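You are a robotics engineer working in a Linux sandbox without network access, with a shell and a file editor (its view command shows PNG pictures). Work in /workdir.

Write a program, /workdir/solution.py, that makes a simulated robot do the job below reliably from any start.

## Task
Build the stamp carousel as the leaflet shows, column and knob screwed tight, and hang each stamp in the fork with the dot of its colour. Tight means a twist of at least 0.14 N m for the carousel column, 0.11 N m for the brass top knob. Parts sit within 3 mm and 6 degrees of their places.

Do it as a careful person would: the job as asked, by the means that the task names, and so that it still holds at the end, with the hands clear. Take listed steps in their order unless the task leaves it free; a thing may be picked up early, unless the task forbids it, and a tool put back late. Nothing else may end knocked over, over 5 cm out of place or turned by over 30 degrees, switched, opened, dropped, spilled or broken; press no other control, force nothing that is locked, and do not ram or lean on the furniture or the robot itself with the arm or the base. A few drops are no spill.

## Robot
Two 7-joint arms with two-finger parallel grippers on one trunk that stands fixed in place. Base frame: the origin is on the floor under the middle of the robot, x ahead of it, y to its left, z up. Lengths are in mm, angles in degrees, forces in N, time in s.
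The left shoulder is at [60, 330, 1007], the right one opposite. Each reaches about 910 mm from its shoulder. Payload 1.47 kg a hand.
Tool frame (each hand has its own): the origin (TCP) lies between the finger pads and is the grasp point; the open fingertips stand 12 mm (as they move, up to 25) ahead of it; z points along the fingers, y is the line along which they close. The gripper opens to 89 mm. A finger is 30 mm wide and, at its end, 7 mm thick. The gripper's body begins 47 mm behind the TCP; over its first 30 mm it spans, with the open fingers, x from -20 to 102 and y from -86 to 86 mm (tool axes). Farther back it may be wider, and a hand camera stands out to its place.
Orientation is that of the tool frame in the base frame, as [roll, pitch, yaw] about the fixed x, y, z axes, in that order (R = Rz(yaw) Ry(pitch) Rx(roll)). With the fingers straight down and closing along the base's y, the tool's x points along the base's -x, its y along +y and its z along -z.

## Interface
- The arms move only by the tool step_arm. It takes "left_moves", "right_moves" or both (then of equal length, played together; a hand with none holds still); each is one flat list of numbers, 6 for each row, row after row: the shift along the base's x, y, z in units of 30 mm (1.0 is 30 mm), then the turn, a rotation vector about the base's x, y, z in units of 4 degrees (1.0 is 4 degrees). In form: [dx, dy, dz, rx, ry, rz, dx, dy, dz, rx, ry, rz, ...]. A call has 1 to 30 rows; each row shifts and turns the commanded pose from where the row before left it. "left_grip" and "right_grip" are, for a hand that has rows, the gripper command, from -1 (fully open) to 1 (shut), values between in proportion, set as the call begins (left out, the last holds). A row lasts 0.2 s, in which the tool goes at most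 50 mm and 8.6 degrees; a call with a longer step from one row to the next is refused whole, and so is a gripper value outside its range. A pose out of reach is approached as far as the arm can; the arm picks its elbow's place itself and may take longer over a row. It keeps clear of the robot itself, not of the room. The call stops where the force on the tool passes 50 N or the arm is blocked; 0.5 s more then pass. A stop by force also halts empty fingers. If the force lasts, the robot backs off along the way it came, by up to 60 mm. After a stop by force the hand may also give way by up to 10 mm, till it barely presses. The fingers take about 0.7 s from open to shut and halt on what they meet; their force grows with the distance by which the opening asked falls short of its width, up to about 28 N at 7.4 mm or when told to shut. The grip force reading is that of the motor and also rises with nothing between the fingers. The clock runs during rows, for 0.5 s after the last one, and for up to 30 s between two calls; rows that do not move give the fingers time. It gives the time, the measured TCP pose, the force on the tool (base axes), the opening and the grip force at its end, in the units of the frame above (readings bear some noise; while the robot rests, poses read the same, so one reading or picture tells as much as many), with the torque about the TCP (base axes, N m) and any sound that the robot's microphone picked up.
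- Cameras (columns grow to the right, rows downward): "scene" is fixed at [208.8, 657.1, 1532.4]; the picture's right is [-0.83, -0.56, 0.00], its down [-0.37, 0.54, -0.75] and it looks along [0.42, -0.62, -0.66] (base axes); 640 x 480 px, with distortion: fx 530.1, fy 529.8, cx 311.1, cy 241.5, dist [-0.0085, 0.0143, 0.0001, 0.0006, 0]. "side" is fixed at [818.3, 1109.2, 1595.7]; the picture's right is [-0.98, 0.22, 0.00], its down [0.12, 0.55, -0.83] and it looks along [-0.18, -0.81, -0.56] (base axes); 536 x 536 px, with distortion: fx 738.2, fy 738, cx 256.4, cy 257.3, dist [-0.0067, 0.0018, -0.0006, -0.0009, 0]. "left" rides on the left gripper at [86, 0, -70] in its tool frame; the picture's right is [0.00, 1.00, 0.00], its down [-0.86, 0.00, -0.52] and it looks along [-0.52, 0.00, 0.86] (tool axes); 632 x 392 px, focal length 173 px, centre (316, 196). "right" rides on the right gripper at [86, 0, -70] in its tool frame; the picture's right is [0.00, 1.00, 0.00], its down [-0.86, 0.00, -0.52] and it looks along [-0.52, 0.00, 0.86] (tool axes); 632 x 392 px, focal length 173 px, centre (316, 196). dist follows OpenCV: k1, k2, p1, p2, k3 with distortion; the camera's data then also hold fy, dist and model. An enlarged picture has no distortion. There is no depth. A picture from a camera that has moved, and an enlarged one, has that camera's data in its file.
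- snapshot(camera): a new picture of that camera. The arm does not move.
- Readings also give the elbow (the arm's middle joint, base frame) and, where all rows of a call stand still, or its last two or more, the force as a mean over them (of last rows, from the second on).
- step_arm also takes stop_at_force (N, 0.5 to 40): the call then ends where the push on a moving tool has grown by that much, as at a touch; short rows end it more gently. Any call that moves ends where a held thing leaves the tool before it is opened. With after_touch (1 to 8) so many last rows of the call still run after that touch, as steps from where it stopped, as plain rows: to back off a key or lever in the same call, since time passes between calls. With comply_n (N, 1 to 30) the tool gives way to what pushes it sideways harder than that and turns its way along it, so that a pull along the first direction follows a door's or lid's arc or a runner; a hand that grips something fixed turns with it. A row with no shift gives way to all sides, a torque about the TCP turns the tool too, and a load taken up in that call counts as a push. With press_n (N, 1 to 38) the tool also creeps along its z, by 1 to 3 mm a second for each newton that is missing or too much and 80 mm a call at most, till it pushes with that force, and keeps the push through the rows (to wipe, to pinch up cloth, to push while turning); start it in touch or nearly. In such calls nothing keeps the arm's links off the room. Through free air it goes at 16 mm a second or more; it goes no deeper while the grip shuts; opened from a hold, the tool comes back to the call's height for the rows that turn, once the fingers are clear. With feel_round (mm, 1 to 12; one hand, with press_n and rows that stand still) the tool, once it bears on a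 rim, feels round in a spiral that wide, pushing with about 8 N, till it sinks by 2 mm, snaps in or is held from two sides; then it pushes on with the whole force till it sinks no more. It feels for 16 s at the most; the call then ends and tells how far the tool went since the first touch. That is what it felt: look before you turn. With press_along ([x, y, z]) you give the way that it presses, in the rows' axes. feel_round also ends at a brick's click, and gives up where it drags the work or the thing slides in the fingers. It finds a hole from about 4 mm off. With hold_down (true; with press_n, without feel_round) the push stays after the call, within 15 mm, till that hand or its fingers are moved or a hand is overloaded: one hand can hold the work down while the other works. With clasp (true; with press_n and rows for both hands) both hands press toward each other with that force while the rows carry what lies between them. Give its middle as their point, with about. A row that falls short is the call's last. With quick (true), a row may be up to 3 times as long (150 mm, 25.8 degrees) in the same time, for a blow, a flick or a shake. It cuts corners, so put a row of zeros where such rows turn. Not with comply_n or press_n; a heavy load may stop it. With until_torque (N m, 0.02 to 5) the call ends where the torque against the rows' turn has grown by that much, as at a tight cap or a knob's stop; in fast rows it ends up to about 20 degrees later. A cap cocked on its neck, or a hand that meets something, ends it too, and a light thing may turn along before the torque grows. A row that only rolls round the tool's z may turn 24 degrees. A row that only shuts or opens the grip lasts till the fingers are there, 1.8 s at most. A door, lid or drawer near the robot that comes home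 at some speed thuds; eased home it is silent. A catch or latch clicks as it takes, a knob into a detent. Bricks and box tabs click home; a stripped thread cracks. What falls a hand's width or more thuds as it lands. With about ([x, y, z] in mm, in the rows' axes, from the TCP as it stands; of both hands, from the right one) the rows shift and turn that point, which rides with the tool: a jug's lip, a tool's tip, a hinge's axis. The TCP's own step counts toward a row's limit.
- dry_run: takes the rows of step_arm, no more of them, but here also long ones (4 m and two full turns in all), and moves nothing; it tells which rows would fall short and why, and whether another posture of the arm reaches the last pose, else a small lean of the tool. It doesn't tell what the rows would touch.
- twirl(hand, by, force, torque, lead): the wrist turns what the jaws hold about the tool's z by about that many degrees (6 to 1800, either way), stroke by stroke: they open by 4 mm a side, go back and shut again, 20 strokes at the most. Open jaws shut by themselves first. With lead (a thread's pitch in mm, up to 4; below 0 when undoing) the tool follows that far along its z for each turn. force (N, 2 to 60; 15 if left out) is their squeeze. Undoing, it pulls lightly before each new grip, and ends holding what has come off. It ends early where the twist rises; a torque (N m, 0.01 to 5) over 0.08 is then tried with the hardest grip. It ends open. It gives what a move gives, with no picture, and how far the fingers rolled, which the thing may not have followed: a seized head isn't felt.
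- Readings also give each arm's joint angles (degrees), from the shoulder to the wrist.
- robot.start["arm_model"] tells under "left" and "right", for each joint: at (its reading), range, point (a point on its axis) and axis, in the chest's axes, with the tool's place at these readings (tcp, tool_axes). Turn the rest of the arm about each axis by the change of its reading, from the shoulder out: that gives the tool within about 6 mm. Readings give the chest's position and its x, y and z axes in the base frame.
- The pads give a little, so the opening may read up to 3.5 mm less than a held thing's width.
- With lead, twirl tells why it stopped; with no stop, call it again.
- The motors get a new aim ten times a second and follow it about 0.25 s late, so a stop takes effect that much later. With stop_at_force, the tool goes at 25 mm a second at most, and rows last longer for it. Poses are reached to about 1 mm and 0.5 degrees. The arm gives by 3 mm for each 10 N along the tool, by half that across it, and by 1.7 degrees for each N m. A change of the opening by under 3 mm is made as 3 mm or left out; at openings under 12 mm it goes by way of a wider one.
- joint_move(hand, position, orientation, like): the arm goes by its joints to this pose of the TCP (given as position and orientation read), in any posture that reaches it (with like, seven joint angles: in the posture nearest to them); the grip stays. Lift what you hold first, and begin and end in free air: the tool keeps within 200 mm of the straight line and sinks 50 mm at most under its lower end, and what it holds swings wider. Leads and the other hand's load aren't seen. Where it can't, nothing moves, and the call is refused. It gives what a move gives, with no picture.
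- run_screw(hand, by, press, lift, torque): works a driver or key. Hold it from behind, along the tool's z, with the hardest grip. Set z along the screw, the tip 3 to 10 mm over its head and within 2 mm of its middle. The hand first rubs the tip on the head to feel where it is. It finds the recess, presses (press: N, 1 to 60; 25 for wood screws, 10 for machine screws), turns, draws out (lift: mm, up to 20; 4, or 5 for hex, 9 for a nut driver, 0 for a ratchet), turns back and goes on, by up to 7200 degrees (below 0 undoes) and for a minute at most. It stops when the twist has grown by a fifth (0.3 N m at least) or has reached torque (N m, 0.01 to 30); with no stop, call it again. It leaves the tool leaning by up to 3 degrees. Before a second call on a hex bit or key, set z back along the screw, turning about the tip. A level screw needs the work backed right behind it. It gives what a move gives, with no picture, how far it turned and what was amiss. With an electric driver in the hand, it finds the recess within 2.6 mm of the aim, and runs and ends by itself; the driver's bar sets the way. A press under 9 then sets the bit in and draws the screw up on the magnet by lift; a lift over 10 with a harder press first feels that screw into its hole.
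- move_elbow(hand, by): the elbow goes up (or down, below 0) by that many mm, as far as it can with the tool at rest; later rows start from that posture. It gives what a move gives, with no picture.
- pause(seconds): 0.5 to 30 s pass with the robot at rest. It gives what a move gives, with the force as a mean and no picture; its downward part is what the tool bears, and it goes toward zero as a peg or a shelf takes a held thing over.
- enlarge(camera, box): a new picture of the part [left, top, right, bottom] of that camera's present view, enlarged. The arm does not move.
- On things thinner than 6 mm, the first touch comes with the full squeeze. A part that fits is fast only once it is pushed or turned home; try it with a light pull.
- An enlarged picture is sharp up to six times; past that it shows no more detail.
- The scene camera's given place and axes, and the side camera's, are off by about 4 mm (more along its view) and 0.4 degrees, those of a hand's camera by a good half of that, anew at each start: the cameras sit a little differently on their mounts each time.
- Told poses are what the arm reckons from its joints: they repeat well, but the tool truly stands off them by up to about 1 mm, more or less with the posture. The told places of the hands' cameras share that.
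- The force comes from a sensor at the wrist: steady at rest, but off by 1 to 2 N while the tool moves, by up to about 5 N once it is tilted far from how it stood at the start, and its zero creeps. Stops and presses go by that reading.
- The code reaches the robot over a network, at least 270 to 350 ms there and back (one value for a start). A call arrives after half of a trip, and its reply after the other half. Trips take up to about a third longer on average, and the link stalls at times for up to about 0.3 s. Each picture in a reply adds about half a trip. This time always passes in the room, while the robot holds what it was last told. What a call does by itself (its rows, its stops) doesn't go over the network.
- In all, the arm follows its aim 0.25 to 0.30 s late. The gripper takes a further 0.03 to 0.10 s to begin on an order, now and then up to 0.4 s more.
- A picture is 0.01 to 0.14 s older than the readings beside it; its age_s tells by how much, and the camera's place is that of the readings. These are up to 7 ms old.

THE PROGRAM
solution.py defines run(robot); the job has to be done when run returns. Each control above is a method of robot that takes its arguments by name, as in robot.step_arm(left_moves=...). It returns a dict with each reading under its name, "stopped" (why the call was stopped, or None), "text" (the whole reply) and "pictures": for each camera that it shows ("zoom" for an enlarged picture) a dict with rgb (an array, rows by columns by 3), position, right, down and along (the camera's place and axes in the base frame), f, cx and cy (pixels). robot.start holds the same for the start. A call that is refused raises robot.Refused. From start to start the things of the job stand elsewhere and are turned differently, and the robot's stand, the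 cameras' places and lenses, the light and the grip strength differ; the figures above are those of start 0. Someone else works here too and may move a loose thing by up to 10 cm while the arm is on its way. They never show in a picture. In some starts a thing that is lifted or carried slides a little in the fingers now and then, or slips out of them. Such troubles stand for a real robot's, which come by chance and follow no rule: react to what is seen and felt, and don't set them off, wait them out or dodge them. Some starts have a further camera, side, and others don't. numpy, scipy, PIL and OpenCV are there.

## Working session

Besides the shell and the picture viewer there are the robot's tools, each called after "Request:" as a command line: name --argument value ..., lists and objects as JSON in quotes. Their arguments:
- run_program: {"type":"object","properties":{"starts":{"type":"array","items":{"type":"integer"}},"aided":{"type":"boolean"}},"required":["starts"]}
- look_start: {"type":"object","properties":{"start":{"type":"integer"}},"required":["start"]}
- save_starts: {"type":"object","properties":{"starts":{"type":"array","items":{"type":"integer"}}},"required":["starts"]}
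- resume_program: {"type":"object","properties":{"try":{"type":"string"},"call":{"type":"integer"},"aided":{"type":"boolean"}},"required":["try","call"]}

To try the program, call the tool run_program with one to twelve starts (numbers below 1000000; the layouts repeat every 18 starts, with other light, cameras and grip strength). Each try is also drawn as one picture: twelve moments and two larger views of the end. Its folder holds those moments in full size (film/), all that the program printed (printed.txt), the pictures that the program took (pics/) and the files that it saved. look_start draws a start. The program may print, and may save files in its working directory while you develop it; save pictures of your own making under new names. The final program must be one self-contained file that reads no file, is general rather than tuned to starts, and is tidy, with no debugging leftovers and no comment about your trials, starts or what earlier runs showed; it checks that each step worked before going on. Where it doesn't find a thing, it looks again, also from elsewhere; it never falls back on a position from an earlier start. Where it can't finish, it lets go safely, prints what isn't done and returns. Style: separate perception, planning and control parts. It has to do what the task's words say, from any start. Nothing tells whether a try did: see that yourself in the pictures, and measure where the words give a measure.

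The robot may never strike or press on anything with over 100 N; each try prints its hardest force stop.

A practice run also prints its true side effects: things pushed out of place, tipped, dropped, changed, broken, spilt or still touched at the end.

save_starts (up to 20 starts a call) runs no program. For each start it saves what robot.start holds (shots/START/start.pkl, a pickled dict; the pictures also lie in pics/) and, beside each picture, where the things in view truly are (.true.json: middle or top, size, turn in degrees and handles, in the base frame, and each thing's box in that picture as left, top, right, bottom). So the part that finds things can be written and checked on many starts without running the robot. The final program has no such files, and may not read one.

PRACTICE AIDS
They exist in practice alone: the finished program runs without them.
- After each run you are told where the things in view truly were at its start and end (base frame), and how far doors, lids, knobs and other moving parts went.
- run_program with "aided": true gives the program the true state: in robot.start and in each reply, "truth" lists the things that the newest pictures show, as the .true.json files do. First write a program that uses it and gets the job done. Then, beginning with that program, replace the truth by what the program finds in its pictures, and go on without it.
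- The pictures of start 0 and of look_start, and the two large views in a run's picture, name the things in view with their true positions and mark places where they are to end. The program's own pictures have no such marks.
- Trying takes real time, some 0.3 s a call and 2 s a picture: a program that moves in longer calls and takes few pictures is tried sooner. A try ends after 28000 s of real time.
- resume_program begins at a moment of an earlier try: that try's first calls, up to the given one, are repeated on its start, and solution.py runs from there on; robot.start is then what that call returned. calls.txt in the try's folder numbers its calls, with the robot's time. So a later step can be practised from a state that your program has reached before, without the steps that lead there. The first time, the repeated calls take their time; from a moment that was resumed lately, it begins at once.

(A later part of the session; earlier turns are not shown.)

```bash
cd /workdir; ls; ls src dev tools; wc -l src/*; cat tools/build.sh
```

```text
__pycache__
dev
pics
runs
shots
solution.py
src
src_v1
src_v2
src_v3
src_v4
src_v5a
start0
tools
view
dev:
base0.py
c1.py
cal.pkl
cal12.pkl
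col1.py
d1.py
d2.py
e1.py
e2.py
e3.py
e4.py
eng0.py
hooks.py
lab.pkl
m1.py
off.py
pokes.py
ref.pkl
rp.py
t1.py
t10.py
t11.py
t12.py
t13.py
t14.py
t15.py
t16.py
t17.py
t18.py
t19.py
t2.py
t20.py
t21.py
t22.py
t23.py
t24.py
t25.py
t26.py
t27.py
t28.py
t29.py
t3.py
t30.py
t31.py
t32.py
t4.py
t5.py
t6.py
t7.py
t8.py
t9.py
x1.py

src:
p1_models.py
p2_perception.py
p3_planning.py
p4_control.py
p5_job.py

tools:
build.sh
ed.py
lay.py
lg.sh
v.py
   393 src/p1_models.py
   528 src/p2_perception.py
   587 src/p3_planning.py
   167 src/p4_control.py
   630 src/p5_job.py
  2305 total
#!/bin/bash
# build.sh final | dev [STOP] [RESUME tuple]
cd /workdir
cat src/p*.py > solution.py
if [ "$1" = dev ]; then printf '\n_STOP=%s\n_RESUME=%s\n_FAULT=%s\n' "${2:-None}" "${3:-None}" "${4:-None}" >> solution.py; cat dev/hooks.py >> solution.py; fi
python3 -m py_compile solution.py && echo built
```

```bash
cd /workdir; cat src/p1_models.py
```

```text
"""Builds the stamp carousel: column on foot, wheel on column, knob on top, six stamps in their forks.

Lengths are in mm and angles in degrees. The file has five parts: models, perception, planning,
control and the job. A hand's pose is q = (x, y, z, azimuth, tilt): the tool's x points toward the
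azimuth, the fingers lean that way by the tilt, and the line along which they close stays level.
"""
import itertools
from functools import lru_cache, partial

import cv2
import numpy as np
from scipy.optimize import least_squares, linear_sum_assignment
from scipy.sparse import coo_matrix
from scipy.sparse.csgraph import dijkstra
from scipy.spatial import ConvexHull
from scipy.spatial.transform import Rotation

# ======================================================================================
# Models: frames, solids, the parts and the hand
# ======================================================================================

TABLE = 800.0
WORK_AREA = (330.0, 940.0, -620.0, 620.0)
SHOULDERS = {"left": np.array([60.0, 330.0, 1007.0]), "right": np.array([60.0, -330.0, 1007.0])}
COLOURS = ("red", "yellow", "green", "blue", "purple", "black")

COLUMN_SEAT, WHEEL_SEAT, KNOB_SEAT = 24.0, 130.0, 152.0    # heights over the foot's underside
COLUMN_SHOULDER = WHEEL_SEAT - COLUMN_SEAT
PLATE = 3.0                                                # thickness of the wheel
DOT_RING, FORK_RING = 32.0, 56.6                           # radii on the wheel
STAMP_HANG = 54.0                                          # height of a stamp's head underside
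STAMP_BLOCK = 19.8, 10.3, 17.0                             # half length, half depth and top of its block
LEAFLET_LEAN = 30.0
FINGERTIP = 25.5                                           # ahead of the TCP, fingers near shut
UP, UPRIGHT = np.array([0.0, 0.0, 1.0]), np.eye(4)


class Trouble(Exception):
    """A step did not work out; it may be tried again."""


def wrap(angle):
    return (np.asarray(angle) + 180.0) % 360.0 - 180.0


def unit(vectors):
    return vectors / (np.linalg.norm(vectors, axis=-1, keepdims=True) + 1e-9)


def dot(a, b):
    return (a * b).sum(-1, keepdims=True)


def heading(angle):
    return np.array([np.cos(np.radians(angle)), np.sin(np.radians(angle)), 0.0])


def frame(place=(0, 0, 0), yaw=0.0, pitch=0.0, roll=0.0):
    result = np.eye(4)
    result[:3, :3] = Rotation.from_euler("xyz", [roll, pitch, yaw], degrees=True).as_matrix()
    result[:3, 3] = place
    return result


def nudge(step):
    """The frame for a shift (three numbers) and a rotation vector (three more)."""
    result = np.eye(4)
    result[:3, :3] = Rotation.from_rotvec(step[3:6], degrees=True).as_matrix()
    result[:3, 3] = step[:3]
    return result


def inverse(pose):
    return np.linalg.inv(pose)


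def carry(pose, points):
    """Points moved by a frame, or by each of a stack of frames."""
    shift = pose[..., None, :3, 3] if pose.ndim > 2 else pose[:3, 3]
    return np.asarray(points, float) @ np.swapaxes(pose[..., :3, :3], -1, -2) + shift


def on_table(point):
    return np.r_[point[:2], TABLE]


def yaw_of(pose):
    return float(np.degrees(np.arctan2(-pose[0, 1], pose[1, 1])))


def lean_of(pose):
    return float(np.degrees(np.arccos(np.clip(pose[2, 2], -1, 1))))


def tool_frame(q):
    q = np.asarray(q, float)
    ca, sa = np.cos(np.radians(q[..., 3])), np.sin(np.radians(q[..., 3]))
    ct, st = np.cos(np.radians(q[..., 4])), np.sin(np.radians(q[..., 4]))
    zero = np.zeros_like(ca)
    rows = [[ct * ca, sa, st * ca, q[..., 0]], [ct * sa, -ca, st * sa, q[..., 1]],
            [st, zero, -ct, q[..., 2]], [zero, zero, zero, zero + 1]]
    return np.stack([np.stack(row, -1) for row in rows], -2)


def tool_pose(tool):
    azimuth = np.degrees(np.arctan2(tool[0, 1], -tool[1, 1]))
    return np.r_[tool[:3, 3], azimuth, np.degrees(np.arctan2(tool[2, 0], -tool[2, 2]))]


def shifted(q, shift):
    return np.asarray(q, float) + np.r_[shift, 0.0, 0.0]


def raised(q, height):
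    return shifted(q, (0.0, 0.0, height))


class Solid:
    """A convex piece: its corners give the outline, a box or cylinder round it the distance."""

    def __init__(self, corners, is_round):
        self.corners, self.is_round = np.asarray(corners, float), is_round
        low, high = self.corners.min(0), self.corners.max(0)
        self.middle, self.half = (low + high) / 2, (high - low) / 2

    def distance(self, points):
        gap = np.abs(points - self.middle)
        if self.is_round:
            gap = np.stack([np.hypot(gap[..., 0], gap[..., 1]), gap[..., 2]], -1) - self.half[1:]
        else:
            gap = gap - self.half
        return np.linalg.norm(np.maximum(gap, 0), axis=-1) + np.minimum(gap.max(-1), 0)

    def skin(self, step):
        """Points spread over the surface, about a step apart."""
        axes = [np.linspace(-h, h, int(np.ceil(2 * h / step)) + 1) for h in self.half]
        points = np.stack(np.meshgrid(*axes), -1).reshape(-1, 3)
        points = points[(np.abs(points) > self.half - 1e-6).any(1)]
        if self.is_round:
            radius = np.maximum(np.hypot(points[:, 0], points[:, 1]), 1e-6)
            points[:, :2] *= np.minimum(1, self.half[0] / radius)[:, None]
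        return points + self.middle


def turned(*profile, at=(0, 0, 0)):
    """A solid of revolution through these (radius, height) points."""
    count = 4 * int(4 * np.sqrt(max(r for r, _ in profile)))
    angles = np.linspace(0, 2 * np.pi, count, endpoint=False)
    rings = [np.c_[r * np.cos(angles), r * np.sin(angles), np.full(count, z)] for r, z in profile]
    return Solid(np.concatenate(rings) + at, True)


def block(xs, ys, zs):
    return Solid(list(itertools.product(xs, ys, zs)), False)


class Part:
    """A thing of the job: its shape, how it is gripped, and where it is believed to be."""

    def __init__(self, name, paint, solids, grip_height=0.0, lowest_tip=0.0, width=0.0, yaws=(0,)):
        self.name, self.paint, self.solids = name, paint, solids
        self.grip_height, self.lowest_tip, self.width = grip_height, lowest_tip, width
        self.corners = np.concatenate([solid.corners for solid in solids])
        self.skin = np.concatenate([solid.skin(11.0) for solid in solids])
        self.height, self.radius = self.corners[:, 2].max(), np.hypot(*self.corners[:, :2].T).max()
        self.spine = np.linspace(0, self.height, 4)[:, None] * UP
        self.yaws = yaws            # the turns about its axis at which it looks different
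        self.marks = solids         # what is measured for an exact pose
        self.landmarks = self.corners[::7]      # what a good view of it shows
        self.faces = []             # flat tops whose rims show within the outline
        self.cores = [solids[0].middle, grip_height * UP]       # points at which its paint shows
        self.bulk = solids          # what the hand keeps clear of
        self.slices = solids        # what hides other things
        self.falls = []             # the ways it can lie on the table
        self.balance = grip_height  # where along its axis it is best taken when it lies
        self.other_holds = []       # (place on its axis, turn of the hand from across to lengthwise)
        self.least_clarity = 0.5    # at which it counts as seen
        self.pose = None
        self.mounted = False
        self.is_lost = False        # the pose is only where to look first
        self.label = 0.0            # stamps: evidence that the label is on the -y face of the pose

    @property
    def place(self):
        return self.pose[:3, 3]

    @property
    def spot(self):
        """Where the part is on the table, or over it."""
        return on_table(carry(self.pose, self.balance * UP))

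    @property
    def is_fallen(self):
        return lean_of(self.pose) > 30

    @property
    def is_upside_down(self):
        return lean_of(self.pose) > 150

    @property
    def heights(self):
        """Of its lowest and its highest point over the table."""
        heights = carry(self.pose, self.corners)[:, 2] - TABLE
        return heights.min(), heights.max()

    def lying(self, tilt, turn=0.0):
        """The part turned about its axis, tipped over toward x, and laid on the level z = 0."""
        pose = frame(pitch=tilt) @ frame(-self.balance * UP, turn)
        return frame(-carry(pose, self.corners)[:, 2].min() * UP) @ pose

    def stance(self):
        """How the part rests, whatever its spot and the direction in which it points."""
        direction = np.degrees(np.arctan2(*self.pose[1::-1, 2])) if self.is_fallen else yaw_of(self.pose)
        return inverse(frame(self.spot, direction)) @ self.pose

    def breadth(self, height, direction):
        """How wide the part is at this place on its axis, measured in a direction of the room."""
        along = direction @ self.pose[:3, :3]
        points = np.concatenate([self.corners, self.skin])
        return self.height if abs(along[2]) > 0.7 else np.ptp(points[np.abs(points[:, 2] - height) < 7] @ along)

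    def sinkage(self, width):
        """How far the part has slid down, at least, if the fingers hold it where it is only this wide."""
        radii, heights = np.hypot(*self.corners[:, :2].T), self.corners[:, 2]
        thin = (heights > self.grip_height) & (radii < width / 2 + 2)
        return heights[thin].min(initial=self.height) - self.lowest_tip

    def mismatch(self, pose):
        """How far the part is from this pose, at whichever end that is more."""
        ends = [(0, 0, 0), (0, 0, self.height), (40 * (len(self.yaws) > 1), 0, 0)]
        return np.linalg.norm(carry(pose, ends) - carry(self.pose, ends), axis=1).max()


def make_stamp(colour):
    length, depth, top = STAMP_BLOCK
    solids = [block((-length, length), (-depth, depth), (3, top)), turned((8.3, top), (8.3, 20), (4.75, 32)),
              turned((4.75, 32), (4.75, 54)), turned((10.9, 54), (12, 65.7), (7.7, 74))]
    stamp = Part(colour + " stamp", colour, solids, 65.7, 56.5, 24.0, range(0, 180, 15))
    stamp.faces, stamp.landmarks, stamp.least_clarity = [turned((7.7, 74))], solids[0].skin(8.0), 0.4
    stamp.falls, stamp.other_holds = [stamp.lying(88.4, 90), stamp.lying(99.1)], [(10.0, 0), (37.0, 90)]
    return stamp


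def make_wheel():
    wheel = Part("wheel", "any", [turned((75, 0), (75, PLATE)), turned((13, PLATE), (13, 21))],
                 13.0, 5.0, 26.0, range(0, 60, 6))
    wheel.marks = [turned((6.05, PLATE), at=DOT_RING * heading(60 * k)) for k in range(6)]
    wheel.faces = [turned((13, 21)), turned((5.25, 21))]
    wheel.landmarks = np.concatenate([mark.corners[::7] for mark in wheel.marks])
    return wheel


def make_foot():
    solids = [turned((63.65, 0), (63.65, 9), (61.7, 11), (13, 19)), turned((13, 19), (13, 24)),
              turned((4, 24), (4, 38))]
    foot = Part("foot", "black", solids, 22.0, 19.0, 26.0)
    foot.marks, foot.landmarks, foot.cores = solids[:1], solids[0].corners[::7], [(45, 0, 3), (-45, 0, 3)]
    return foot


def make_column():
    solids = [turned((11, 0), (11, 106)), turned((5, 106), (5, 128)), turned((3, 128), (3, 139))]
    column = Part("column", "steel", solids, 93.0, 80.0, 22.0)
    column.faces, column.least_clarity, column.balance = [turned((11, 106)), turned((3, 139))], 0.55, 66.0
    column.falls, column.other_holds = [column.lying(90)], [(25.0, 0), (95.0, 0)]
    return column


def make_knob():
    solids = [turned((8, 0), (8, 15)), turned((14, 15), (14, 25), (12.3, 26.6))]
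    knob = Part("knob", "brass", solids, 20.0, 5.0, 28.0)
    knob.falls, knob.other_holds = [knob.lying(90), knob.lying(68.2), knob.lying(180)], [(13.3, 90)]
    return knob


def make_leaflet():
    """Its frame stands at the middle of the lower edge, with z up the leaning sheet."""
    sheet = block((0, 5), np.linspace(-210, 210, 9), np.linspace(0, 300, 9))
    leaflet = Part("leaflet", "grey", [sheet])
    leaflet.cores = [(0, 0, 6)]
    leaflet.bulk = [block((-4, 150), (-214, 214), (-4, 304))]
    leaflet.slices = [block((0, 5), np.linspace(-210, 210, 9), (z, z + 15)) for z in range(0, 300, 15)]
    return leaflet


CAMERA_MOUNT = np.array([[0, -0.8559, -0.5172, 86], [1, 0, 0, 0], [0, -0.5172, 0.8559, -70], [0, 0, 0, 1]])
PICTURE = (632, 392)
FOCAL = 173.3


def fingertip(opening):
    return np.interp(opening, (22, 40, 60, 89), (FINGERTIP, 24.5, 21.5, 13))


@lru_cache(maxsize=None)
def finger_solids(opening):
    """Fingers, linkage and palm in the tool frame, at an opening in whole mm."""
    tip = fingertip(opening)
    solids = [block((-20, 20), (-52, 52), (-80, -47))]
    for side in (-1, 1):
        inner = side * opening / 2
        solids += [block((-14, 14), (inner, inner + side * 7), (tip - 16, tip)),
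                   block((-15, 15), (inner, inner + side * 13), (tip - 40, tip - 16)),
                   block((-16, 16), (inner, inner + side * 22), (tip - 58, tip - 40)),
                   block((-16, 16), (inner, inner + side * 42), (-80, tip - 58))]
    return solids


@lru_cache(maxsize=None)
def hand_skin(opening):
    """Points on the whole hand in the tool frame: fingers, body, camera with its stalk, wrist."""
    bulk = [block((-29, 29), (-52, 52), (-110, -80)), block((-38, 38), (-52, 52), (-150, -110)),
            block((66, 106), (-24, 24), (-92, -47)), block((38, 80), (-10, 10), (-135, -85)),
            block((-64, -38), (-22, 22), (-155, -100)), turned((50, -290), (50, -150))]
    return np.concatenate([solid.skin(12.0) for solid in finger_solids(opening)]
                          + [solid.skin(20.0) for solid in bulk])


class Scene:
    """All that is believed about the things on the table."""

    def __init__(self):
        self.leaflet, self.foot, self.column = make_leaflet(), make_foot(), make_column()
        self.wheel, self.knob = make_wheel(), make_knob()
        self.stamps = [make_stamp(colour) for colour in COLOURS]
        self.parts = [self.leaflet, self.foot, self.wheel, *self.stamps, self.knob, self.column]
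        self.forks = {}         # colour: direction of its fork in the wheel's frame
        self.dot_misfits = np.zeros((6, len(COLOURS)))      # of each dot with each colour, summed
        self.table_rim = None   # the lines round an area that is known to be table
        self.loading_side = None    # the direction in which a fork best faces while it gets its stamp

    def floor(self):
        """The height below which the hand may not go: over everything, while nothing is known."""
        return TABLE + self.column.height if self.table_rim is None else TABLE - 3

    def note_table(self):
        """The table reaches at least as far as the things that stand on it."""
        bases = [carry(part.pose, part.solids[0].corners) for part in self.placed()]
        self.table_rim = ConvexHull(np.concatenate(bases)[:, :2]).equations

    def inland(self, spots):
        """How far within the known part of the table these spots lie."""
        return -(spots[..., :2] @ self.table_rim[:, :2].T + self.table_rim[:, 2]).max(-1)

    def wall(self):
        return 700.0 if self.leaflet.pose is None else self.leaflet.place[0] + 180

    def off_leaflet(self, spots):
        """How far these spots on the table lie from the leaflet; below zero if under or behind it."""
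        if self.leaflet.pose is None:
            return np.full(spots.shape[:-1], np.inf)
        local = carry(inverse(frame(self.leaflet.place, yaw_of(self.leaflet.pose))), spots)
        return np.maximum(-local[..., 0], np.abs(local[..., 1]) - 210)

    def tallest_loose(self, load):
        loose = [part for part in self.parts[1:] if not part.mounted and not (load and part is load[0])]
        return TABLE + max(part.height for part in loose)

    def placed(self, without=()):
        return [part for part in self.parts if part.pose is not None and part not in without]

    def stances(self, part):
        """The ways in which a part may come to rest when dropped: on the table, the foot's rim or the wheel."""
        stances = [UPRIGHT, *part.falls]
        if part is self.wheel:
            stances.append(frame(7 * UP))
        if part is self.knob and self.wheel.mounted:
            stances += [frame((WHEEL_SEAT + PLATE) * UP) @ stance for stance in stances]
        return stances

    def loading_spot(self):
        """The spot on the table over which stamps are lifted to their forks."""
        return self.foot.spot + (0 if self.loading_side is None else 115 * heading(self.loading_side))

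    def off_loading_side(self, stamp, turn=0.0):
        """By what angle the stamp's fork would miss the loading side after this turn of the wheel."""
        return abs(wrap(yaw_of(self.wheel.pose) + self.forks[stamp.paint] + turn - self.loading_side))

    def misturn(self, stamp):
        return abs(wrap(yaw_of(stamp.pose) - yaw_of(self.seat(stamp))))

    def hangs_right(self, stamp):
        return stamp.mounted and np.linalg.norm(stamp.place - self.seat(stamp)[:3, 3]) < 2.3 and self.misturn(stamp) < 3.8

    def seat(self, part):
        """Where a part belongs on the carousel."""
        if part in self.stamps:
            fork = self.forks[part.paint]
            spot = FORK_RING * heading(fork) + (0, 0, PLATE - STAMP_HANG)
            return self.wheel.pose @ frame(spot, fork + 90)
        height = {self.column: COLUMN_SEAT, self.wheel: WHEEL_SEAT, self.knob: KNOB_SEAT}[part]
        return frame(self.foot.place + (0, 0, height))
```

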